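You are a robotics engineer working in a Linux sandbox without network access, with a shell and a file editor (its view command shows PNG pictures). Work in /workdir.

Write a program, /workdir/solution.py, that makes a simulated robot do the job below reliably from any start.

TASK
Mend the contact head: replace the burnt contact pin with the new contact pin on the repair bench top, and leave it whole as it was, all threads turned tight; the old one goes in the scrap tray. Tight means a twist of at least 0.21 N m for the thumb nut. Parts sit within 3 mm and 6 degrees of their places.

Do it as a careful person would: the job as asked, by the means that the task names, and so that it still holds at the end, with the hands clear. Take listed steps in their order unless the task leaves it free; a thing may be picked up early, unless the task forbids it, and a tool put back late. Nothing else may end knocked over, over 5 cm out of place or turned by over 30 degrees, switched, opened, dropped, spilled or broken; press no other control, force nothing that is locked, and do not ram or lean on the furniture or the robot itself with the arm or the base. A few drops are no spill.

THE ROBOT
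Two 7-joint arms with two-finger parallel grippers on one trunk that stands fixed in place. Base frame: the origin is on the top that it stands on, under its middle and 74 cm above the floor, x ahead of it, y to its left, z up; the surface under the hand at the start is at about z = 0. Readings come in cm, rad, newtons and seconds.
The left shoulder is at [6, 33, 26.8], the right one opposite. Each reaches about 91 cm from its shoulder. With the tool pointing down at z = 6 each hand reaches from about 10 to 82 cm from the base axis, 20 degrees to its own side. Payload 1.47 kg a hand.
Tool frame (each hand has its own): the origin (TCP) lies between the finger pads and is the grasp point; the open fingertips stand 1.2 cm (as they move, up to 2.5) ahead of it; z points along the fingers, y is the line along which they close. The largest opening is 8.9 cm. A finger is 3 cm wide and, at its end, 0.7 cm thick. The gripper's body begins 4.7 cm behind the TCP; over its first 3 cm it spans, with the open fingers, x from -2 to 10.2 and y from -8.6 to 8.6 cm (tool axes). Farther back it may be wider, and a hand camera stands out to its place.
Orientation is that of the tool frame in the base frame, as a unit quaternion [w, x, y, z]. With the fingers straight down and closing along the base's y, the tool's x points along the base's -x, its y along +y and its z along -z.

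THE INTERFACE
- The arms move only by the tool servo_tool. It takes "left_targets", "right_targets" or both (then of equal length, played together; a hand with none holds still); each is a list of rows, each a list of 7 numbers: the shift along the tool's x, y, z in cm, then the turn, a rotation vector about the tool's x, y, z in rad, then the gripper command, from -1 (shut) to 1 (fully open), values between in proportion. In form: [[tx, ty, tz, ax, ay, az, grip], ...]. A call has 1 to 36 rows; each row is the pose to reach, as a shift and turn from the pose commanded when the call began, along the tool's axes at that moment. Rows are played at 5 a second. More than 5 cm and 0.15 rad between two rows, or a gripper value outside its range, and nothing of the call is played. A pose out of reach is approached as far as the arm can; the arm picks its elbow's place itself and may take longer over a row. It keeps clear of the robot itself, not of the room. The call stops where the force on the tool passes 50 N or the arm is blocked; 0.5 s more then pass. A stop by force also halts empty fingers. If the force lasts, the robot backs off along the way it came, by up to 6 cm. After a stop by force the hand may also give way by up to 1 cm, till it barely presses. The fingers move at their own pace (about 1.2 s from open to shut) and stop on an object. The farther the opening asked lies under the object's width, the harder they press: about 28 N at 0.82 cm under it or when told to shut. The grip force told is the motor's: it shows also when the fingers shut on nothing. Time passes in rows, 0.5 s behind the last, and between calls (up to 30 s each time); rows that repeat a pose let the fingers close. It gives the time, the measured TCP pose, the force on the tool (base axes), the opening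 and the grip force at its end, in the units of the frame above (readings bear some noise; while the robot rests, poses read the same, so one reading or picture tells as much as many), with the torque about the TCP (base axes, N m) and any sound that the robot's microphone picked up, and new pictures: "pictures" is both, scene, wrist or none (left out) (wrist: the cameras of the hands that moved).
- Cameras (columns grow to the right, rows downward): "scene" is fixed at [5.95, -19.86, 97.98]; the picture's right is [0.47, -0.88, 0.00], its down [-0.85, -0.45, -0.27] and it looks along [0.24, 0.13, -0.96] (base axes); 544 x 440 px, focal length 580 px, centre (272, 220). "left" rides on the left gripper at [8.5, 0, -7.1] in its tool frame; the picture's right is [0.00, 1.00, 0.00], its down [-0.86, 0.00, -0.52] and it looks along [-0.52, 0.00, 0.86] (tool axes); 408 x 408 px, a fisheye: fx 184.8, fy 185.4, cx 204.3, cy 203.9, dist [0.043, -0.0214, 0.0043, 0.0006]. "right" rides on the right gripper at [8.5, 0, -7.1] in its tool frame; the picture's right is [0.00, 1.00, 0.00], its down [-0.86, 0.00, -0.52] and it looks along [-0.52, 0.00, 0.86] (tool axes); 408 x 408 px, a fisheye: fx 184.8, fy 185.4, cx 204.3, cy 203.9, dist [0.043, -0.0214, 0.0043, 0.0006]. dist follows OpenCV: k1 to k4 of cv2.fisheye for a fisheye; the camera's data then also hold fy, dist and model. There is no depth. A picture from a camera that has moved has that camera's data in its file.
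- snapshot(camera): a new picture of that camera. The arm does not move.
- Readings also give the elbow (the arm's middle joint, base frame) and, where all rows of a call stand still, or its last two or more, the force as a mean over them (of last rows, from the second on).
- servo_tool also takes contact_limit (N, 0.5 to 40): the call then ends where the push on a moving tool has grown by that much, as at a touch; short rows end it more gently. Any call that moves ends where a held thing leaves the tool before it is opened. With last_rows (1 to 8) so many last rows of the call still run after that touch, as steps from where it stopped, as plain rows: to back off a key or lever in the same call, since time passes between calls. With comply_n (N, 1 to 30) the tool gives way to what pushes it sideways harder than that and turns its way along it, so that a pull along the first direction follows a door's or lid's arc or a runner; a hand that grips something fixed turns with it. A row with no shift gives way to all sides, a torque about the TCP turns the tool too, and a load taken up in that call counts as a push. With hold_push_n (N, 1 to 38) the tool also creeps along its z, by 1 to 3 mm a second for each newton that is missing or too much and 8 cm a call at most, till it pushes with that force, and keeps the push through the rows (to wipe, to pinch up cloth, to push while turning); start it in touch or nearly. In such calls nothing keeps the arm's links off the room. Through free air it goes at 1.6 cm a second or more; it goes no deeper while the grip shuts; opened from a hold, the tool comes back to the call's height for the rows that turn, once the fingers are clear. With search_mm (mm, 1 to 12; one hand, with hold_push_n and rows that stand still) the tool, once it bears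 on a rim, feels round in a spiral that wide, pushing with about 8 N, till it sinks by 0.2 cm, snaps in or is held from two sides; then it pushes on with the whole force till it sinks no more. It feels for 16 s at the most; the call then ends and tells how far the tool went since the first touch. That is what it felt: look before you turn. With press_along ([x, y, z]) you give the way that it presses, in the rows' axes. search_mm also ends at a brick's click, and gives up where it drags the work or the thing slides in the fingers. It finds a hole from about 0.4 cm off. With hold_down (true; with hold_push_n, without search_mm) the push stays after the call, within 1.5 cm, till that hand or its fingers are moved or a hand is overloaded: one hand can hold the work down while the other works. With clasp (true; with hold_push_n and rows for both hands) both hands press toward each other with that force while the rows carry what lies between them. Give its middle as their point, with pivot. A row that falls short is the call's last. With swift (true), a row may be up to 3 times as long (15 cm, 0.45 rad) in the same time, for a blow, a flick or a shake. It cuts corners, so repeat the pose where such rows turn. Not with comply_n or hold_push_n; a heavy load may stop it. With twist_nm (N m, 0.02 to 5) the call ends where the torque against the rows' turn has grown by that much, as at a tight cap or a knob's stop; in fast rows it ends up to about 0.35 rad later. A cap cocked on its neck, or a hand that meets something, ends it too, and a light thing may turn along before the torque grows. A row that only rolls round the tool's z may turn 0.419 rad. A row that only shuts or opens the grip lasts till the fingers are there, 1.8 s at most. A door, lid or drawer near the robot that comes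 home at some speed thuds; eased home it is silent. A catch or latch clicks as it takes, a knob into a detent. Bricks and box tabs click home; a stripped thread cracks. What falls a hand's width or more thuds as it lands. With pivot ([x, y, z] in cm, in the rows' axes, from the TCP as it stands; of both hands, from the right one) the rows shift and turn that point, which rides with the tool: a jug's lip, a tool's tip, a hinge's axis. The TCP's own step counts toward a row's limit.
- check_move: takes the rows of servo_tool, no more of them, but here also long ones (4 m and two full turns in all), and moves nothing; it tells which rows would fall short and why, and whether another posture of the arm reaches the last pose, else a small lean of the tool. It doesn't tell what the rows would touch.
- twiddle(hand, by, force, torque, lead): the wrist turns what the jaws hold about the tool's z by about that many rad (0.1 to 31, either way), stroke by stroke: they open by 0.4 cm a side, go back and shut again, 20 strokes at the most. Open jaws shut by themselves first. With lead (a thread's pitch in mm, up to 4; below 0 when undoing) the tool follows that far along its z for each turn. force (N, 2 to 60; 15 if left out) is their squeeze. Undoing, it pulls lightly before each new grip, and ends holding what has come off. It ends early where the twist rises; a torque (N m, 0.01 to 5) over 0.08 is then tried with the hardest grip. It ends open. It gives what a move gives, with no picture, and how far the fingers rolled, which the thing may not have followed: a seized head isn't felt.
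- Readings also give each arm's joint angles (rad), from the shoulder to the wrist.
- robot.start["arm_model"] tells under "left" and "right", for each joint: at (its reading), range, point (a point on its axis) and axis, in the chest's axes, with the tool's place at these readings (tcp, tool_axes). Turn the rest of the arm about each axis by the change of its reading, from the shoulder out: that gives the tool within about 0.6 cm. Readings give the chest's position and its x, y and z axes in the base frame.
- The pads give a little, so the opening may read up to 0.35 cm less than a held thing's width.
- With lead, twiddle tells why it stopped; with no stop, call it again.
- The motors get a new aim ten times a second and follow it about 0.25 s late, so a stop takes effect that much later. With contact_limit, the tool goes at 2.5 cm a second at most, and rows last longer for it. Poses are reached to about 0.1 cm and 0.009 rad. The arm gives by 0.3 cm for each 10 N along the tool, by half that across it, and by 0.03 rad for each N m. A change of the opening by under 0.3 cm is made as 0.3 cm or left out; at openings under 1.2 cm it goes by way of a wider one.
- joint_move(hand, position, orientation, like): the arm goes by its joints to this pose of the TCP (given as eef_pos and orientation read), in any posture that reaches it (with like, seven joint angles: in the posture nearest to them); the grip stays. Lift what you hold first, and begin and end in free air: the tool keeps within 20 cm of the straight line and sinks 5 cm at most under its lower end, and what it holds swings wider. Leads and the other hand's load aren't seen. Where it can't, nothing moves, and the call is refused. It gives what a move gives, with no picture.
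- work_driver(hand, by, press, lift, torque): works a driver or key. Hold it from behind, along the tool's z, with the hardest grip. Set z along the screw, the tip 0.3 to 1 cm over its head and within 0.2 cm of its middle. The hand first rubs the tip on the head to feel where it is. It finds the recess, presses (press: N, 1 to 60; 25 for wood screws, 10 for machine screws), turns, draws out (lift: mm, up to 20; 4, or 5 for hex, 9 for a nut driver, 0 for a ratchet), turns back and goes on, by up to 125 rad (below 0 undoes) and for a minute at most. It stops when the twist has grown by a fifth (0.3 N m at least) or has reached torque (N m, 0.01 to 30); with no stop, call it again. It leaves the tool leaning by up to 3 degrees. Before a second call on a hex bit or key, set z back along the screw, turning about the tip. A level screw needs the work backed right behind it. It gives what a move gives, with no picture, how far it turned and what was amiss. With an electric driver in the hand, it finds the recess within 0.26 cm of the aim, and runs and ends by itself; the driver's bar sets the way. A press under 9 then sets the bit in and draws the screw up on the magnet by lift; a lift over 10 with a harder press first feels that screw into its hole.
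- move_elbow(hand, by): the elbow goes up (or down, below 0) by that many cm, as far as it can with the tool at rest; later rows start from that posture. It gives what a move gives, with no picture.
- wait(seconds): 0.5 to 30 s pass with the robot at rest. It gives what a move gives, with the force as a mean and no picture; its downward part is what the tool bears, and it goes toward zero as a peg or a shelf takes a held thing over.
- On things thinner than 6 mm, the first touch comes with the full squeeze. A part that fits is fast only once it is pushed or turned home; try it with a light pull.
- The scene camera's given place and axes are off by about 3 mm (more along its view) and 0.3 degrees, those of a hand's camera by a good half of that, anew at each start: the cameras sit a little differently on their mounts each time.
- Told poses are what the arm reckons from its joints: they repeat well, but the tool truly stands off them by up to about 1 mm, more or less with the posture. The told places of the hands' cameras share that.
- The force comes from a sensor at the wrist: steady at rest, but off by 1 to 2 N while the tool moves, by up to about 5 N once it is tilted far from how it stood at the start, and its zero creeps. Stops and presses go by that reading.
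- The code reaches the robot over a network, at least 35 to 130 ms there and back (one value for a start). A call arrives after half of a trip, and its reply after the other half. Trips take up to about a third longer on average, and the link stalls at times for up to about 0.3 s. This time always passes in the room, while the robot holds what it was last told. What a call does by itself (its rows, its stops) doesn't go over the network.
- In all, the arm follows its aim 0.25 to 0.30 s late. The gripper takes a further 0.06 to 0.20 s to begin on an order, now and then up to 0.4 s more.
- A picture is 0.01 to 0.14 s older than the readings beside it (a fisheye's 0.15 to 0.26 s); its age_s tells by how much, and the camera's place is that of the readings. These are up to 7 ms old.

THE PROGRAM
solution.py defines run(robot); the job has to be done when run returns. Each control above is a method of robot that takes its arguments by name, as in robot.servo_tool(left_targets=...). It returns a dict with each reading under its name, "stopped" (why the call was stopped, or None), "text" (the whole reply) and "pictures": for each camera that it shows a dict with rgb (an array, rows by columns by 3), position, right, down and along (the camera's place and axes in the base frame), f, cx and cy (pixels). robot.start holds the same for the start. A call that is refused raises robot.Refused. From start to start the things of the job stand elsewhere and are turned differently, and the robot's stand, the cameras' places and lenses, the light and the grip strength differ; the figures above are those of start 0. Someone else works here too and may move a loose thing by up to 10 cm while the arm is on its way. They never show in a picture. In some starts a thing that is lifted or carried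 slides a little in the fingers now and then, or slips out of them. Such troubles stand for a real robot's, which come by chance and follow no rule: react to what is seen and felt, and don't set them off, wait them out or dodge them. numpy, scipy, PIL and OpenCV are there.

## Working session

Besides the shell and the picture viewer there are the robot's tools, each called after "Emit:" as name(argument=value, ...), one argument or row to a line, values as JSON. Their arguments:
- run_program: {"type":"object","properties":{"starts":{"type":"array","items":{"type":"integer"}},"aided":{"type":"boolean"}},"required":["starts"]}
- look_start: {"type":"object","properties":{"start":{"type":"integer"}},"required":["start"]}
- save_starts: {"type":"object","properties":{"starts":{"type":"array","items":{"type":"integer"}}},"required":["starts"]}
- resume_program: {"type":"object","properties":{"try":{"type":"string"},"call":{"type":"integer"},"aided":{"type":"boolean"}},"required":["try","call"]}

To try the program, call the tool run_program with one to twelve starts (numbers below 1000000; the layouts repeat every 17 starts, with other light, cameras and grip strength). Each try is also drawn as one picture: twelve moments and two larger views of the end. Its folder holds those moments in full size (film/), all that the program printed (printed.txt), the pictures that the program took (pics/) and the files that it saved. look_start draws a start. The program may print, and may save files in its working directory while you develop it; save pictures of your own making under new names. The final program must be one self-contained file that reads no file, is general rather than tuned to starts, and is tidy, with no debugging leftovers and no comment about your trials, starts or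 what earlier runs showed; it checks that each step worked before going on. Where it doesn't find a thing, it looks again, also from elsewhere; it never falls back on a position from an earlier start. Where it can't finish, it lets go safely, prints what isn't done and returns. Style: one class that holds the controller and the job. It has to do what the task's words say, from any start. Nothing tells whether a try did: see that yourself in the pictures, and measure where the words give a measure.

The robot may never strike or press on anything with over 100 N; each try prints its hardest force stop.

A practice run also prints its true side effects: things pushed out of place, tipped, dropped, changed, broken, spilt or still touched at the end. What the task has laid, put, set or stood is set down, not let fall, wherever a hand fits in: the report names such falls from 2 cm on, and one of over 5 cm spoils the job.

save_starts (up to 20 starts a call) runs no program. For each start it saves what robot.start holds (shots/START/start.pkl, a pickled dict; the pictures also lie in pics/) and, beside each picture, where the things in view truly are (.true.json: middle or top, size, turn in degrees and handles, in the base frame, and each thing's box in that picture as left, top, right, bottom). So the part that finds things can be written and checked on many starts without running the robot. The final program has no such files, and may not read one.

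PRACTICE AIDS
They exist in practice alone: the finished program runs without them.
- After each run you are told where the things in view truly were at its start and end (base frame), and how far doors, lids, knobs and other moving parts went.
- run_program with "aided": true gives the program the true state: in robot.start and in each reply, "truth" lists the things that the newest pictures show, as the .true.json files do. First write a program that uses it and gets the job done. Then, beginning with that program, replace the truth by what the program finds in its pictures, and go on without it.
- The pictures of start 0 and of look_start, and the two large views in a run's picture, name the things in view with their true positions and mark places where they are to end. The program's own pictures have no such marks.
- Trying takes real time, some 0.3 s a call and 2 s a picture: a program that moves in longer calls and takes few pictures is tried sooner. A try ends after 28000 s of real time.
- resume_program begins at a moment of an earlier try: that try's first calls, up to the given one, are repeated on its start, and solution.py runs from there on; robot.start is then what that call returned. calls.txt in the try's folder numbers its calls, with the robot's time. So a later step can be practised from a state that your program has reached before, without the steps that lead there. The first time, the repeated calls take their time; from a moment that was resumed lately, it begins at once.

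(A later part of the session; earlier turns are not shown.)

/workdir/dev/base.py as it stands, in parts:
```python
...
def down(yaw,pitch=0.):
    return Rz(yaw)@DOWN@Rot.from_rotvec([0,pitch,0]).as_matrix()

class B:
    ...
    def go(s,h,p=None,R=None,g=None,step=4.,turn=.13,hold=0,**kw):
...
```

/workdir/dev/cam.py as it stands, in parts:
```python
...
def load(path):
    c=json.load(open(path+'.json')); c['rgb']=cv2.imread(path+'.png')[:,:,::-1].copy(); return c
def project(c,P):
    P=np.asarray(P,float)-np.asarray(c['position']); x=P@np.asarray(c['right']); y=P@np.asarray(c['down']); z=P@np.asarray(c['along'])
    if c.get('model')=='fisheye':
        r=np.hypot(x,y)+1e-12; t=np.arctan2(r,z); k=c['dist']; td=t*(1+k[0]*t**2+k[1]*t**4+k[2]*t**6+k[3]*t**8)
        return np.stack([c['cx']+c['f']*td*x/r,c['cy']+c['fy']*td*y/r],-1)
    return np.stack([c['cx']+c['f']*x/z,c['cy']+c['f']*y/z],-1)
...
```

Emit:
run_program(
  starts=[0],
  aided=true,
)

```text
start 0: the program ran to its end; ended at 73 s after 31 calls; force stops 0; side effects: ch nut1 is still touched; picture: runs/005_start0/film.png
truly, at the start (base frame, cm): contact pin middle [24.0, -15.8, 6.3], turned -45.0 degrees; contact pin middle [26.0, -17.8, 6.3], turned -45.0 degrees; contact pin middle [45.5, -11.5, 3.1], turned -67.0 degrees; guide bar middle [26.0, -17.8, 6.1], turned -45.0 degrees; clamp bar middle [26.0, -17.8, 7.0], turned -45.0 degrees; thumb nut middle [20.6, -12.4, 8.1], turned -45.0 degrees; thumb nut middle [31.4, -23.2, 8.1], turned -45.0 degrees; burnt contact pin middle [28.0, -19.8, 6.3], turned -45.0 degrees; scrap tray top [19.0, 4.8, 0.4], turned -45.0 degrees; leaflet middle [55.3, 3.8, 13.3], turned -49.0 degrees; contact head body middle [26.0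, -17.8, 4.6], turned -45.0 degrees; scrap tray middle [19.0, 4.8, 1.3], turned -45.0 degrees
truly, at the end (base frame, cm): contact pin middle [24.0, -15.8, 6.3], turned -45.0 degrees; contact pin middle [26.0, -17.8, 6.3], turned -45.0 degrees; contact pin middle [45.5, -11.5, 3.1], turned -67.0 degrees; guide bar middle [26.0, -17.8, 6.1], turned -45.0 degrees; clamp bar middle [26.0, -17.8, 7.0], turned -45.0 degrees; thumb nut middle [20.6, -12.4, 8.1], turned -45.0 degrees; thumb nut middle [31.2, -23.4, 11.4], turned -139.0 degrees; burnt contact pin middle [28.0, -19.8, 6.3], turned -45.0 degrees; scrap tray top [19.0, 4.8, 0.4], turned -45.0 degrees; contact head body middle [26.0, -17.8, 4.6], turned -45.0 degrees; leaflet middle [55.3, 3.8, 13.3], turned -49.0 degrees; scrap tray middle [19.0, 4.8, 1.3], turned -45.0 degrees
': [20.6, -12.4, 8.1], 'yaw': -45.0, 'tilt': 0, 'foot_top_z': [7.4, 8.9]}
    {'name': 'thumb nut', 'centre': [31.4, -23.2, 8.8], 'yaw': 151.0, 'tilt': 0, 'foot_top_z': [8.1, 9.6]}
go right [ 31.37 -23.17  11.11] -> [31.43, -23.23, 10.82] [0.003, 0.147, 0.989, 0.0] F [4.0, -2.1, -5.5] T [-0.04, -0.05, -0.04] gap 2.96 21.6 J [0.492, -0.511, -0.14, 2.889, -0.105, 0.759, -2.4] None
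go right [ 31.37 -23.17  10.91] -> [31.43, -23.23, 10.81] [0.003, 0.147, 0.989, 0.0] F [1.7, -3.0, -0.4] T [-0.04, 0.0, -0.04] gap 2.96 21.2 J [0.492, -0.511, -0.14, 2.889, -0.105, 0.759, -2.4] None
roll 5.8 0.12 61.9 [31.36, -23.17, 10.83] F [0.1, 0.0, -0.1] T [0.0, 0.01, 0.0] gap 3.96 0.0 J7 2.707 None []
roll -5.8 -0.23539073690911982 66.7 [31.42, -23.2, 10.99] F [0.1, 0.3, -0.2] T [-0.06, 0.02, 0.01] gap 2.96 21.2 J7 -2.407 None []
    {'name': 'thumb nut', 'centre': [20.6, -12.4, 8.1], 'yaw': -45.0, 'tilt': 0, 'foot_top_z': [7.4, 8.9]}
    {'name': 'thumb nut', 'centre': [31.4, -23.2, 9.0], 'yaw': 123.0, 'tilt': 0, 'foot_top_z': [8.3, 9.8]}
go right [ 31.37 -23.17  11.23] -> [31.42, -23.21, 11.27] [0.002, 0.15, 0.989, 0.001] F [0.1, 0.1, -0.4] T [-0.02, 0.02, 0.0] gap 2.96 20.9 J [0.482, -0.525, -0.127, 2.883, -0.091, 0.778, -2.407] None
go right [ 31.37 -23.17  13.23] -> [31.32, -23.17, 13.22] [0.002, 0.15, 0.989, 0.001] F [0.1, 0.2, 0.1] T [-0.01, 0.03, -0.01] gap 2.96 21.2 J [0.483, -0.583, -0.122, 2.855, -0.087, 0.864, -2.403] None
    {'name': 'thumb nut', 'centre': [20.6, -12.4, 8.1], 'yaw': -45.0, 'tilt': 0, 'foot_top_z': [7.4, 8.9]}
    {'name': 'thumb nut', 'centre': [31.3, -23.1, 11.3], 'yaw': 123.0, 'tilt': 0, 'foot_top_z': [10.5, 12.1]}
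go right [ 31.37 -23.17  13.23] -> [31.35, -23.06, 13.2] [-0.001, -0.645, 0.764, -0.002] F [0.2, 0.1, -0.1] T [-0.02, 0.04, 0.01] gap 2.96 22.1 J [1.969, -2.014, -1.063, 2.691, -1.314, 2.19, -3.06] None
    {'name': 'thumb nut', 'centre': [20.6, -12.4, 8.1], 'yaw': -45.0, 'tilt': 0, 'foot_top_z': [7.4, 8.9]}
    {'name': 'thumb nut', 'centre': [31.3, -23.1, 11.3], 'yaw': -139.0, 'tilt': 0, 'foot_top_z': [10.5, 12.0]}
go right [ 32.79 -24.59  13.23] -> [31.19, -23.36, 13.37] [-0.001, -0.645, 0.764, -0.002] F [0.1, 0.2, -0.1] T [-0.03, 0.02, 0.0] gap 2.96 21.4 J [1.958, -2.014, -1.056, 2.697, -1.304, 2.192, -3.061] None
    {'name': 'thumb nut', 'centre': [20.6, -12.4, 8.1], 'yaw': -45.0, 'tilt': 0, 'foot_top_z': [7.4, 8.9]}
    {'name': 'thumb nut', 'centre': [31.2, -23.4, 11.4], 'yaw': -139.0, 'tilt': 0, 'foot_top_z': [10.7, 12.2]}
```

```bash
cd /workdir; sed 's/right_//g' $(ls -d runs/* | tail -1)/printed.txt | grep -v "20.6, -12"| grep -v "^roll 5.8"; ls $(ls -d runs/* | tail -1)/pics | grep png
```

```text
go right [ 31.37 -23.17  14.  ] -> [31.33, -23.19, 13.91] [0.002, -0.092, 0.996, -0.003] F [0.0, 0.4, -0.1] T [-0.04, 0.01, 0.0] gap 4.4 0.0 J [-0.552, -0.925, 0.918, 2.787, 0.759, 1.157, 2.712] None
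go right [ 31.37 -23.17  10.1 ] -> [31.35, -23.16, 10.1] [0.001, -0.092, 0.996, -0.001] F [-0.1, 0.0, 0.2] T [0.0, 0.0, 0.0] gap 4.4 0.1 J [-0.572, -0.833, 1.033, 2.838, 0.845, 1.011, 2.693] None
roll -5.8 -0.23539073690911982 9.1 [31.36, -23.22, 10.22] F [0.4, 0.0, -3.0] T [-0.01, 0.0, 0.03] gap 2.92 21.5 J7 -2.435 None []
    {'name': 'thumb nut', 'centre': [31.4, -23.2, 8.3], 'yaw': -73.0, 'tilt': 0, 'foot_top_z': [7.5, 9.0]}
roll -5.8 -0.23539073690911982 18.2 [31.37, -23.19, 10.32] F [1.3, 0.7, -3.9] T [-0.07, 0.07, 0.02] gap 2.96 21.9 J7 -2.431 None []
roll -5.8 -0.23539073690911982 27.1 [31.43, -23.2, 10.43] F [1.5, -2.9, -0.9] T [-0.04, -0.01, -0.02] gap 3.0 22.2 J7 -2.416 None []
    {'name': 'thumb nut', 'centre': [31.4, -23.2, 8.5], 'yaw': -127.0, 'tilt': 0, 'foot_top_z': [7.7, 9.2]}
go right [ 31.37 -23.17  10.77] -> [31.42, -23.2, 10.43] [0.003, 0.145, 0.989, 0.0] F [4.0, -2.2, -6.1] T [-0.03, -0.06, -0.02] gap 3.0 22.3 J [0.471, -0.499, -0.115, 2.894, -0.087, 0.742, -2.416] None
go right [ 31.37 -23.17  10.57] -> [31.42, -23.2, 10.43] [0.003, 0.145, 0.989, 0.0] F [1.6, -3.4, -1.0] T [-0.04, 0.0, -0.01] gap 3.0 21.5 J [0.471, -0.499, -0.117, 2.894, -0.087, 0.742, -2.416] None
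roll -5.8 -0.23539073690911982 37.7 [31.44, -23.21, 10.6] F [1.7, -2.9, -1.7] T [-0.06, -0.02, -0.02] gap 3.0 24.3 J7 -2.421 None []
    {'name': 'thumb nut', 'centre': [31.4, -23.2, 8.6], 'yaw': -154.0, 'tilt': 0, 'foot_top_z': [7.9, 9.4]}
roll -5.8 -0.23539073690911982 46.9 [31.41, -23.21, 10.7] F [1.3, -3.2, -2.4] T [-0.04, 0.03, -0.02] gap 2.96 21.7 J7 -2.412 None []
roll -5.8 -0.23539073690911982 55.9 [31.43, -23.23, 10.81] F [1.7, -2.4, -0.4] T [-0.05, 0.02, -0.04] gap 2.96 21.1 J7 -2.4 None []
    {'name': 'thumb nut', 'centre': [31.4, -23.2, 8.8], 'yaw': 151.0, 'tilt': 0, 'foot_top_z': [8.1, 9.6]}
go right [ 31.37 -23.17  11.11] -> [31.43, -23.23, 10.82] [0.003, 0.147, 0.989, 0.0] F [4.0, -2.1, -5.5] T [-0.04, -0.05, -0.04] gap 2.96 21.6 J [0.492, -0.511, -0.14, 2.889, -0.105, 0.759, -2.4] None
go right [ 31.37 -23.17  10.91] -> [31.43, -23.23, 10.81] [0.003, 0.147, 0.989, 0.0] F [1.7, -3.0, -0.4] T [-0.04, 0.0, -0.04] gap 2.96 21.2 J [0.492, -0.511, -0.14, 2.889, -0.105, 0.759, -2.4] None
roll -5.8 -0.23539073690911982 66.7 [31.42, -23.2, 10.99] F [0.1, 0.3, -0.2] T [-0.06, 0.02, 0.01] gap 2.96 21.2 J7 -2.407 None []
    {'name': 'thumb nut', 'centre': [31.4, -23.2, 9.0], 'yaw': 123.0, 'tilt': 0, 'foot_top_z': [8.3, 9.8]}
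go right [ 31.37 -23.17  11.23] -> [31.42, -23.21, 11.27] [0.002, 0.15, 0.989, 0.001] F [0.1, 0.1, -0.4] T [-0.02, 0.02, 0.0] gap 2.96 20.9 J [0.482, -0.525, -0.127, 2.883, -0.091, 0.778, -2.407] None
go right [ 31.37 -23.17  13.23] -> [31.32, -23.17, 13.22] [0.002, 0.15, 0.989, 0.001] F [0.1, 0.2, 0.1] T [-0.01, 0.03, -0.01] gap 2.96 21.2 J [0.483, -0.583, -0.122, 2.855, -0.087, 0.864, -2.403] None
    {'name': 'thumb nut', 'centre': [31.3, -23.1, 11.3], 'yaw': 123.0, 'tilt': 0, 'foot_top_z': [10.5, 12.1]}
go right [ 31.37 -23.17  13.23] -> [31.35, -23.06, 13.2] [-0.001, -0.645, 0.764, -0.002] F [0.2, 0.1, -0.1] T [-0.02, 0.04, 0.01] gap 2.96 22.1 J [1.969, -2.014, -1.063, 2.691, -1.314, 2.19, -3.06] None
    {'name': 'thumb nut', 'centre': [31.3, -23.1, 11.3], 'yaw': -139.0, 'tilt': 0, 'foot_top_z': [10.5, 12.0]}
go right [ 32.79 -24.59  13.23] -> [31.19, -23.36, 13.37] [-0.001, -0.645, 0.764, -0.002] F [0.1, 0.2, -0.1] T [-0.03, 0.02, 0.0] gap 2.96 21.4 J [1.958, -2.014, -1.056, 2.697, -1.304, 2.192, -3.061] None
    {'name': 'thumb nut', 'centre': [31.2, -23.4, 11.4], 'yaw': -139.0, 'tilt': 0, 'foot_top_z': [10.7, 12.2]}
000_left.png
000_right.png
000_scene.png
005_right.png
012_right.png
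018_right.png
025_right.png
032_right.png
035_right.png
038_right.png
040_right.png
```

```bash
cd /workdir; python3 -c "
import sys; sys.path.insert(0,'dev')
from cam import *
R='runs/005_start0/pics/'
ims=[cv2.resize(load(R+n+'_right')['rgb'][130:330,104:304],None,fx=3.5,fy=3.5,interpolation=cv2.INTER_CUBIC) for n in ['005','032','035','040']]
g=np.vstack([np.hstack(ims[r*2:r*2+2]) for r in range(2)]); cv2.imwrite('pics/a.png',g[:,:,::-1])
"
```

```text
(no output)
```

View /workdir/pics/a.png

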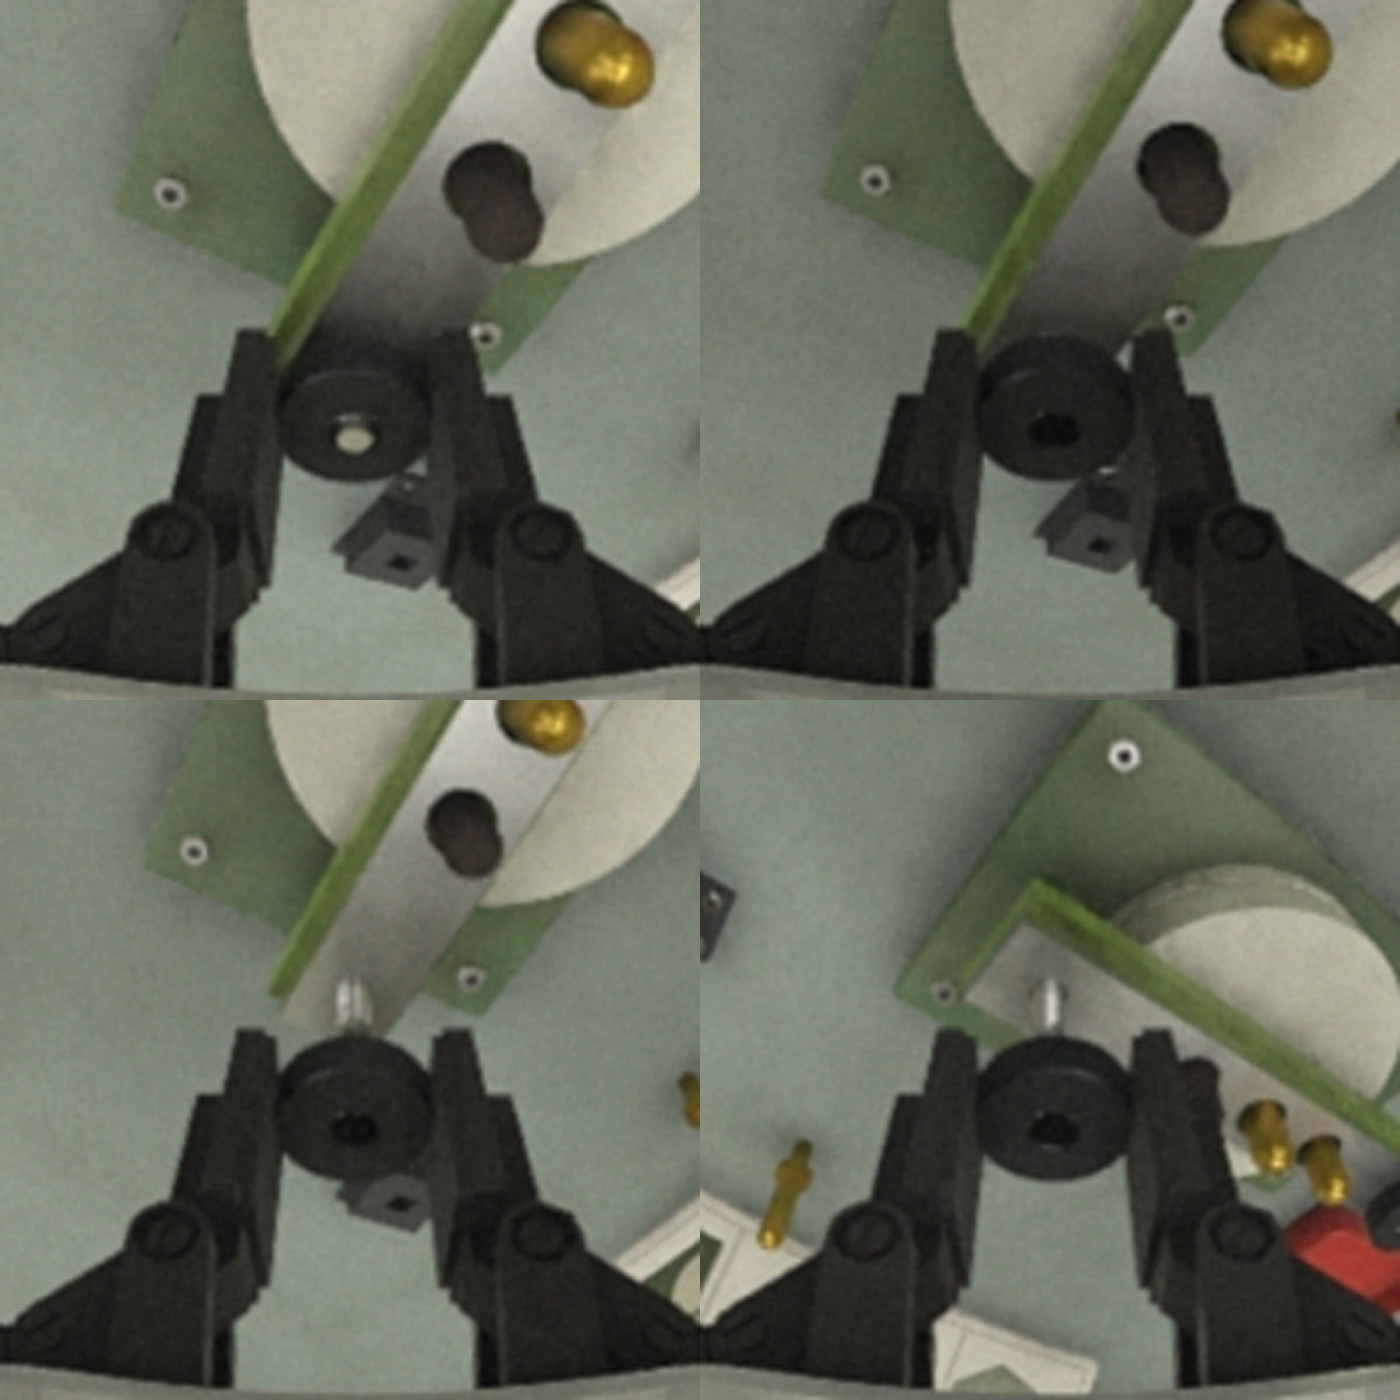

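```bash
cd /workdir; cat > dev/maps.py <<'EOF'
import sys; sys.path.insert(0,'dev')
from cam import *
import pickle
S=3.0
tiles=[]
for s in range(17):
    t=json.load(open(f'shots/{s}/pics/000_scene.true.json'))['things']; d=pickle.load(open(f'shots/{s}/start.pkl','rb'))
    T={x['name']:x for x in t}
    c=np.array(T['contact head body']['centre'][:2]); a=np.radians(T['contact head body']['yaw'])
    M=np.array([[np.cos(a),np.sin(a)],[-np.sin(a),np.cos(a)]])
    H=lambda p:M@(np.array(p[:2])-c)
    pin=[x for x in t if x['name']=='contact pin' and x['centre'][2]<4][0]
    tr=T['scrap tray']; trp=tr.get('centre',tr.get('top'))
    print(s,'pin',H(pin['centre']).round(1),'tray',H(trp).round(1),round(tr['yaw']-np.degrees(a)),'leaf',H(T['leaflet']['centre']).round(1),round(T['leaflet']['yaw']-np.degrees(a)),'pole',H([0,0]).round(1),'L',H([6,33]).round(1),'R',H([6,-33]).round(1),'Lh',H(d['left_eef_pos']).round(0),'Rh',H(d['right_eef_pos']).round(0))
    u=np.arange(-65,65,1/S); v=np.arange(55,-45,-1/S); U,V=np.meshgrid(u,v)
    P=np.stack([U,V],-1)@M+c; P=np.dstack([P,np.zeros_like(U)])
    cam=d['pictures']['scene']; uv=project(cam,P).astype(np.float32)
    im=cv2.remap(cam['rgb'],uv[...,0],uv[...,1],cv2.INTER_LINEAR)
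    px=lambda p:(int((p[0]+65)*S),int((55-p[1])*S))
    for p,col in[([6,33],(0,0,255)),([6,-33],(0,0,255)),([0,0],(255,0,255)),(pin['centre'],(255,255,0)),(d['left_eef_pos'],(0,255,255)),(d['right_eef_pos'],(0,255,255))]: cv2.circle(im,px(H(p)),6,col,2)
    cv2.line(im,px((-65,47)),px((65,47)),(255,0,0),1)
    cv2.putText(im,str(s),(5,20),0,.7,(255,255,0),2)
    tiles.append(im)
tiles+= [np.zeros_like(im)]*3
cv2.imwrite('pics/a.png',np.vstack([np.hstack(tiles[r*4:r*4+4]) for r in range(5)])[:,:,::-1])
EOF
python3 dev/maps.py
```

```text
0 pin [ 9.3 18.2] tray [-20.9  11. ] 0 leaf [ 5.4 36. ] -4 pole [-31.   -5.8] L [-50.1  21.8] R [ -3.4 -24.9] Lh [ 1. 28.] Rh [32. -5.]
1 pin [13.2 13.9] tray [-20.9  11. ] 0 leaf [-3.9 29.8] -5 pole [-31.   -5.8] L [-50.1  21.8] R [ -3.4 -24.9] Lh [ 7. 20.] Rh [ 35. -18.]
2 pin [30.  -1.8] tray [-21.  11.] 0 leaf [-7.9 35.3] -1 pole [ 14.  -20.8] L [-19.  -14.8] R [ 47.  -14.8] Lh [-38.  17.] Rh [12. 25.]
3 pin [23.5 -0.7] tray [-21.  11.] 0 leaf [-2.1 30.7] -8 pole [ 14.  -20.8] L [-19.  -14.8] R [ 47.  -14.8] Lh [-27.  18.] Rh [ 6. 25.]
4 pin [26.  17.8] tray [-21.  11.] 0 leaf [-10.7  32. ] -12 pole [29.  -5.8] L [  1.4 -24.9] R [48.1 21.8] Lh [-26.  -6.] Rh [-5. 25.]
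5 pin [16.2  4.7] tray [-20.9  11. ] 0 leaf [ 8.1 31.8] -8 pole [-31.   -5.8] L [-50.1  21.8] R [ -3.4 -24.9] Lh [ 6. 22.] Rh [31. -8.]
6 pin [-3.6 10.3] tray [-21.  11.] 0 leaf [ 8.5 33.7] 9 pole [ 14.  -20.8] L [-19.  -14.8] R [ 47.  -14.8] Lh [-33.  25.] Rh [11. 30.]
7 pin [16.6  3.3] tray [-21.   11.1] 0 leaf [ 6.2 29.5] -6 pole [-21.   -5.7] L [-40.1  21.8] R [  6.6 -24.8] Lh [10. 29.] Rh [ 43. -12.]
8 pin [31.7  7.7] tray [-21.  11.] 0 leaf [ 7.8 36.3] 0 pole [  9.  -15.8] L [-24.   -9.8] R [42.  -9.8] Lh [-23.  18.] Rh [10. 30.]
9 pin [ 5.  12.9] tray [-20.9  11. ] 0 leaf [ 2.8 31.3] -2 pole [-31.   -5.8] L [-50.1  21.8] R [ -3.4 -24.9] Lh [ 3. 26.] Rh [27. -6.]
10 pin [ 6.6 10.7] tray [-20.9  11. ] 0 leaf [ 7.6 35.8] 1 pole [-31.   -5.8] L [-50.1  21.8] R [ -3.4 -24.9] Lh [ 1. 17.] Rh [ 23. -13.]
11 pin [17.4 -3. ] tray [-21.  11.] 0 leaf [ 9.8 25. ] 14 pole [-21.   -5.9] L [-40.1  21.7] R [  6.6 -25. ] Lh [12. 26.] Rh [43. -6.]
12 pin [13.6  4.5] tray [-20.9  11. ] 0 leaf [ 1.4 27.9] -1 pole [-31.   -5.8] L [-50.1  21.8] R [ -3.4 -24.9] Lh [ 1. 16.] Rh [32. -8.]
13 pin [23.3  2.8] tray [-21.  11.] 0 leaf [-5.9 34.5] -5 pole [ 14.  -20.8] L [-19.  -14.8] R [ 47.  -14.8] Lh [-32.  14.] Rh [11. 25.]
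14 pin [ 0. 13.] tray [-20.9  11. ] 0 leaf [ 8.5 35.1] -3 pole [-31.   -5.8] L [-50.1  21.8] R [ -3.4 -24.9] Lh [ 4. 25.] Rh [34. -9.]
15 pin [  7.5 -10.1] tray [ 6.9 13.3] 181 leaf [ 5.  33.6] 1 pole [ -6.  -20.8] L [-39.  -14.8] R [ 27.  -14.8] Lh [-4. 25.] Rh [32. 18.]
16 pin [30.6  7. ] tray [ 6.7 15.8] -27 leaf [-5.3 36.1] -2 pole [ -6.  -20.8] L [-39.  -14.8] R [ 27.  -14.8] Lh [-4. 25.] Rh [46. 17.]
```

View /workdir/pics/a.png

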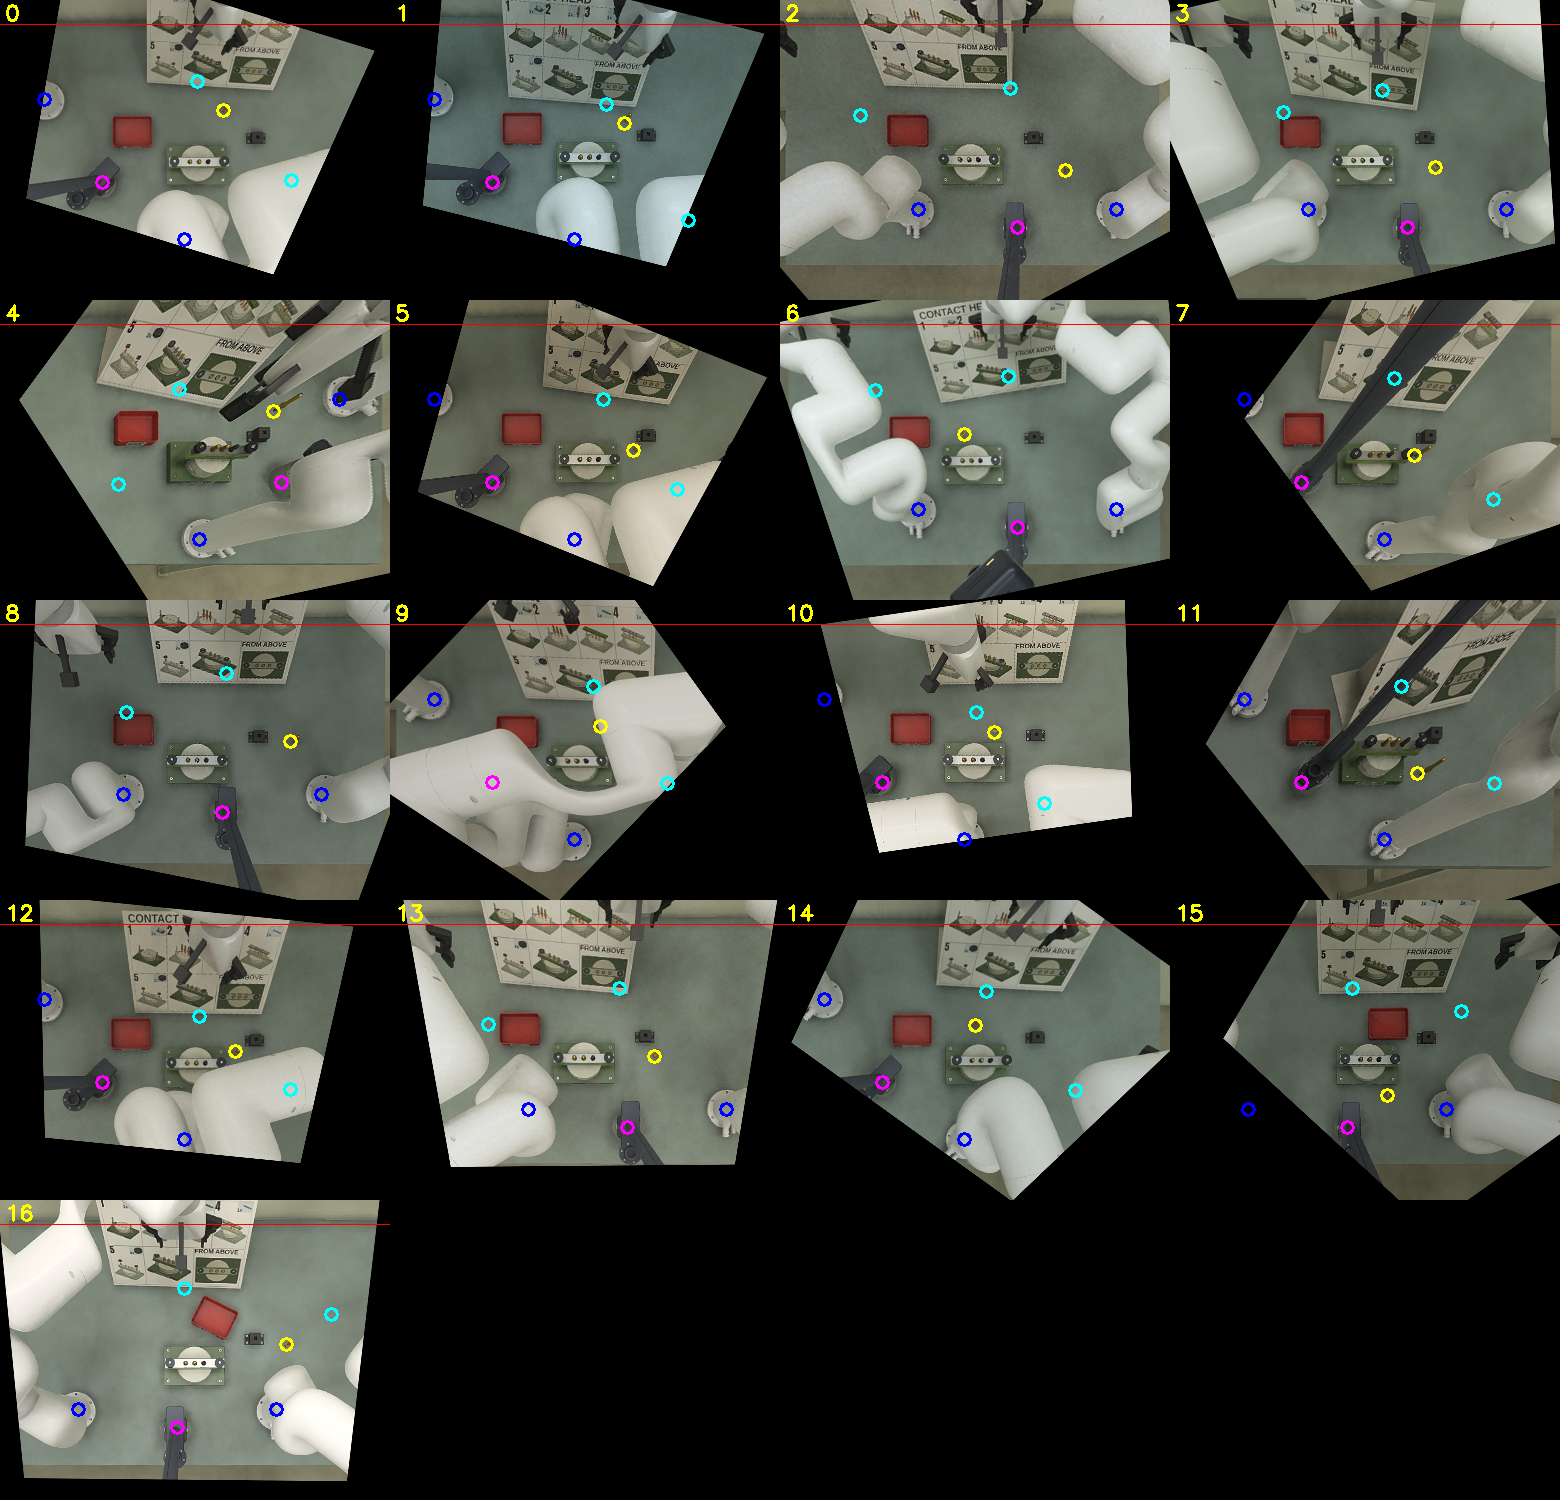

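```bash
cd /workdir; cat > dev/e5.py <<'EOF'
def run(robot):
    b=B(robot); h='right'; b.cam=h
    base=np.array([6,-33.])
    def row(p,yaw):
        return [*map(float,b.R[h].T@(np.array(p,float)-b.p[h])),*map(float,Rot.from_matrix(b.R[h].T@down(yaw)).as_rotvec()),0.]
    b.go(h,[35,-25,30],down(1.5)); b.go(h,[30,-20,25],down(3.14+.5))
    for p in [[13.6,-5.4,10],[10.7,-13.5,6],[20.8,-21.6,10],[20.8,-21.6,17],[31.8,35,5],[15.8,1.4,10]]:
        az=np.arctan2(p[1]+33,p[0]-6)
        rows=[row([p[0],p[1],25],az+np.pi),row(p,az+np.pi)]+[row(p,az+np.pi+a) for a in np.r_[np.arange(.4,2.9,.4),np.arange(2.4,-2.9,-.4)]]
        o=robot.check_move(right_targets=rows)
        print(p,{k:v for k,v in o.items() if not k.startswith(('left','right','chest','truth','pict','text'))}); print(o['text'])
EOF
cat dev/base.py dev/e5.py > solution.py
```

```text
(no output)
```

Emit:
run_program(
  starts=[7],
  aided=true,
)

```text
start 7: the program ran to its end; ended at 8 s after 8 calls; force stops 0; side effects: none; picture: runs/006_start7/film.png
truly, at the start (base frame, cm): contact pin middle [17.0, -8.8, 6.3], turned -45.0 degrees; contact pin middle [18.9, -10.8, 6.3], turned -45.0 degrees; contact pin middle [33.0, -20.2, 3.1], turned 129.0 degrees; guide bar middle [18.9, -10.8, 6.1], turned -45.0 degrees; clamp bar middle [18.9, -10.8, 7.0], turned -45.0 degrees; thumb nut middle [13.6, -5.4, 8.1], turned -45.0 degrees; thumb nut middle [24.3, -16.1, 8.1], turned -45.0 degrees; burnt contact pin middle [20.9, -12.7, 6.3], turned -45.0 degrees; scrap tray top [11.9, 11.9, 0.4], turned -45.0 degrees; leaflet middle [44.1, 5.7, 13.3], turned -51.0 degrees; contact head body middle [18.9, -10.8, 4.6], turned -45.0 degrees
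truly, at the end (base frame, cm): contact pin middle [17.0, -8.8, 6.3], turned -45.0 degrees; contact pin middle [18.9, -10.8, 6.3], turned -45.0 degrees; contact pin middle [33.0, -20.2, 3.1], turned 129.0 degrees; guide bar middle [18.9, -10.8, 6.1], turned -45.0 degrees; clamp bar middle [18.9, -10.8, 7.0], turned -45.0 degrees; thumb nut middle [13.6, -5.4, 8.1], turned -45.0 degrees; thumb nut middle [24.3, -16.1, 8.1], turned -45.0 degrees; burnt contact pin middle [20.9, -12.7, 6.3], turned -45.0 degrees; scrap tray top [11.9, 11.9, 0.4], turned -45.0 degrees; leaflet middle [44.1, 5.7, 13.3], turned -51.0 degrees; contact head body middle [18.9, -10.8, 4.6], turned -45.0 degrees; scrap tray middle [11.9, 11.9, 1.3], turned -45.0 degrees
go right [ 35. -25.  30.] -> [34.93, -24.96, 29.99] [0.0, -0.683, 0.73, -0.002] F [0.1, -0.6, 0.0] T [0.1, 0.01, -0.01] gap 8.89 0.0 J [-0.443, -0.74, 0.515, 2.37, 0.339, 1.447, 1.548] None
go right [ 30. -20.  25.] -> [29.99, -19.97, 24.96] [0.001, 0.969, 0.249, -0.001] F [-0.1, -0.3, 0.0] T [0.04, -0.01, 0.0] gap 8.89 0.0 J [0.223, -0.735, 0.22, 2.583, 0.152, 1.286, -0.159] None
[13.6, -5.4, 10] {'stopped': None, 'every row is in reach': ''}
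every row is in reach
[10.7, -13.5, 6] {'stopped': None}
right hand would fall short: row 8, 9, 10, 11 (row 8: the arm would meet the robot's body; short by 0.0 cm and 0.559 rad; another posture of the arm reaches the last pose)
[20.8, -21.6, 10] {'stopped': None, 'every row is in reach': ''}
every row is in reach
[20.8, -21.6, 17] {'stopped': None, 'every row is in reach': ''}
every row is in reach
[31.8, 35, 5] {'stopped': None}
right hand would fall short: row 1, 2, 3, 4, 5, 6, 7, 8, 9, 10, 11, 12, 13, 14, 15, 16, 17, 18, 19, 20, 21, 22, 23 (row 1: the arm would meet the robot's body; short by 21.8 cm and 0.297 rad; no clear posture reaches the last pose from here; it does with the tool turned by [0.262, 0.0, 0.0] rad about the base axes)
[15.8, 1.4, 10] {'stopped': None, 'every row is in reach': ''}
every row is in reach
```

```bash
cd /workdir; cat $(ls -d runs/* | tail -1)/printed.txt | cut -c1-1500
```

```text
go right [ 35. -25.  30.] -> [34.93, -24.96, 29.99] [0.0, -0.683, 0.73, -0.002] F [0.1, -0.6, 0.0] T [0.1, 0.01, -0.01] gap 8.89 0.0 J [-0.443, -0.74, 0.515, 2.37, 0.339, 1.447, 1.548] None
go right [ 30. -20.  25.] -> [29.99, -19.97, 24.96] [0.001, 0.969, 0.249, -0.001] F [-0.1, -0.3, 0.0] T [0.04, -0.01, 0.0] gap 8.89 0.0 J [0.223, -0.735, 0.22, 2.583, 0.152, 1.286, -0.159] None
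[13.6, -5.4, 10] {'stopped': None, 'every row is in reach': ''}
every row is in reach
[10.7, -13.5, 6] {'stopped': None}
right hand would fall short: row 8, 9, 10, 11 (row 8: the arm would meet the robot's body; short by 0.0 cm and 0.559 rad; another posture of the arm reaches the last pose)
[20.8, -21.6, 10] {'stopped': None, 'every row is in reach': ''}
every row is in reach
[20.8, -21.6, 17] {'stopped': None, 'every row is in reach': ''}
every row is in reach
[31.8, 35, 5] {'stopped': None}
right hand would fall short: row 1, 2, 3, 4, 5, 6, 7, 8, 9, 10, 11, 12, 13, 14, 15, 16, 17, 18, 19, 20, 21, 22, 23 (row 1: the arm would meet the robot's body; short by 21.8 cm and 0.297 rad; no clear posture reaches the last pose from here; it does with the tool turned by [0.262, 0.0, 0.0] rad about the base axes)
[15.8, 1.4, 10] {'stopped': None, 'every row is in reach': ''}
every row is in reach
```

```bash
cd /workdir; cat > dev/e5.py <<'EOF'
import re
def run(robot):
    b=B(robot); h='right'; b.cam=h
    def row(p,yaw):
        return [*map(float,b.R[h].T@(np.array(p,float)-b.p[h])),*map(float,Rot.from_matrix(b.R[h].T@down(yaw)).as_rotvec()),0.]
    b.go(h,[35,-15,30],down(1.5)); b.go(h,[30,-15,25],down(3.14+.6))
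    A=np.arange(-7,8)*.4
    for z in (3.,10.):
      for x in (6,10,14,18,22,26):
        for y in (-50,-42,-34,-26,-20,-14,-8,-2,4,10,16,24):
            if np.hypot(x-6,y+33)<14 or np.hypot(x,y)<10: continue
            p=[x,y,z]; az=np.arctan2(p[1]+33,p[0]-6)
            ok={}
            seq=np.r_[A[7:],A[13::-1]]
            rows=[row([26,y,22],np.arctan2(y+33,20)+np.pi),row([p[0],p[1],22],az+np.pi)]+[row(p,az+np.pi+a) for a in seq]
            o=robot.check_move(right_targets=rows); t=o['text']
            bad=set(map(int,re.findall(r'\d+',t.split('(')[0])))
            for i,a in enumerate(seq): ok[round(a,1)]=ok.get(round(a,1),False) or (i+3 not in bad)
            print(z,x,y,'az %.2f r %.0f'%(az,np.hypot(x-6,y+33)),''.join('.' if ok[round(a,1)] else 'X' for a in A),t[t.find('('):][:60] if bad else '')
EOF
cat dev/base.py dev/e5.py > solution.py
```

```text
(no output)
```

Emit:
run_program(
  starts=[2],
)

```text
start 2: the program ran to its end; ended at 20 s after 116 calls; force stops 0; side effects: none; picture: runs/007_start2/film.png
truly, at the start (base frame, cm): contact pin middle [20.8, 16.8, 6.3], turned -90.0 degrees; contact pin middle [20.8, 14.0, 6.3], turned -90.0 degrees; contact pin middle [19.0, -16.0, 3.1], turned 9.0 degrees; guide bar middle [20.8, 14.0, 6.1], turned -90.0 degrees; clamp bar middle [20.8, 14.0, 7.0], turned -90.0 degrees; thumb nut middle [20.8, 21.6, 8.1], turned -90.0 degrees; thumb nut middle [20.8, 6.4, 8.1], turned -90.0 degrees; burnt contact pin middle [20.8, 11.2, 6.3], turned -90.0 degrees; scrap tray top [31.8, 35.0, 0.4], turned -90.0 degrees; leaflet middle [56.1, 21.9, 13.3], turned -91.0 degrees; scrap tray middle [31.8, 35.0, 1.3], turned -90.0 degrees; contact head body middle [20.8, 14.0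, 4.6], turned -90.0 degrees
truly, at the end (base frame, cm): contact pin middle [20.8, 16.8, 6.3], turned -90.0 degrees; contact pin middle [20.8, 14.0, 6.3], turned -90.0 degrees; contact pin middle [19.0, -16.0, 3.1], turned 9.0 degrees; guide bar middle [20.8, 14.0, 6.1], turned -90.0 degrees; clamp bar middle [20.8, 14.0, 7.0], turned -90.0 degrees; thumb nut middle [20.8, 21.6, 8.1], turned -90.0 degrees; thumb nut middle [20.8, 6.4, 8.1], turned -90.0 degrees; burnt contact pin middle [20.8, 11.2, 6.3], turned -90.0 degrees; scrap tray top [31.8, 35.0, 0.4], turned -90.0 degrees; scrap tray middle [31.8, 35.0, 1.3], turned -90.0 degrees; contact head body middle [20.8, 14.0, 4.6], turned -90.0 degrees; leaflet middle [56.1, 21.9, 13.3], turned -91.0 degrees
row 1: the arm would meet the robot's body; short by 39.3 c
10.0 22 -50 az -0.82 r 23 XXXXXXXXXXXXXXX (row 1: the arm would meet the robot's body; short by 0.5 cm
10.0 22 -42 az -0.51 r 18 XX..........XXX (row 8: joint 2, 7 at its end (1 is at the shoulder); short 
10.0 22 -34 az -0.06 r 16 X.........XXXXX (row 6: joint 2, 7 at its end (1 is at the shoulder); short 
10.0 22 -26 az 0.41 r 17 ........XXXXXXX (row 4: joint 2, 7 at its end (1 is at the shoulder); short 
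10.0 22 -20 az 0.68 r 21 ......XXXXXXXXX (row 3: the arm would meet the robot's body; short by 12.0 c
10.0 22 -14 az 0.87 r 25 .....XXXXXXXXXX (row 1: the arm would meet the robot's body; short by 5.0 cm
10.0 22 -8 az 1.00 r 30 X.X..........XX (row 1: the arm would meet the robot's body; short by 8.6 cm
10.0 22 -2 az 1.09 r 35 X............XX (row 1: the arm would meet the robot's body; short by 13.9 c
10.0 22 4 az 1.16 r 40 ...X.........XX (row 1: the arm would meet the robot's body; short by 19.6 c
10.0 22 10 az 1.21 r 46 .............XX (row 1: the arm would meet the robot's body; short by 25.5 c
10.0 22 16 az 1.26 r 52 .............XX (row 1: the arm would meet the robot's body; short by 31.4 c
10.0 22 24 az 1.30 r 59 X............XX (row 1: the arm would meet the robot's body; short by 39.3 c
10.0 26 -50 az -0.70 r 26 XXXXXXXXXXXXXXX (row 1: the arm would meet the robot's body; short by 0.5 cm
10.0 26 -42 az -0.42 r 22 XX..........XXX (row 8: joint 2, 7 at its end (1 is at the shoulder); short 
10.0 26 -34 az -0.05 r 20 X.........XXXXX (row 6: joint 2, 7 at its end (1 is at the shoulder); short 
10.0 26 -26 az 0.34 r 21 ........XXXXXXX (row 4: joint 2, 7 at its end (1 is at the shoulder); short 
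10.0 26 -20 az 0.58 r 24 .......XXXXXXXX (row 3: joint 2, 7 at its end (1 is at the shoulder); short 
10.0 26 -14 az 0.76 r 28 ......XXXXXXXXX (row 1: the arm would meet the robot's body; short by 5.0 cm
10.0 26 -8 az 0.90 r 32 .....XXXXXXXXXX (row 1: the arm would meet the robot's body; short by 8.6 cm
10.0 26 -2 az 1.00 r 37 X.X..........XX (row 1: the arm would meet the robot's body; short by 13.9 c
10.0 26 4 az 1.08 r 42 .............XX (row 1: the arm would meet the robot's body; short by 19.6 c
10.0 26 10 az 1.14 r 47 XXXX.........XX (row 1: the arm would meet the robot's body; short by 25.5 c
10.0 26 16 az 1.18 r 53 .............XX (row 1: the arm would meet the robot's body; short by 31.4 c
10.0 26 24 az 1.23 r 60 X............XX (row 1: the arm would meet the robot's body; short by 39.3 c
```

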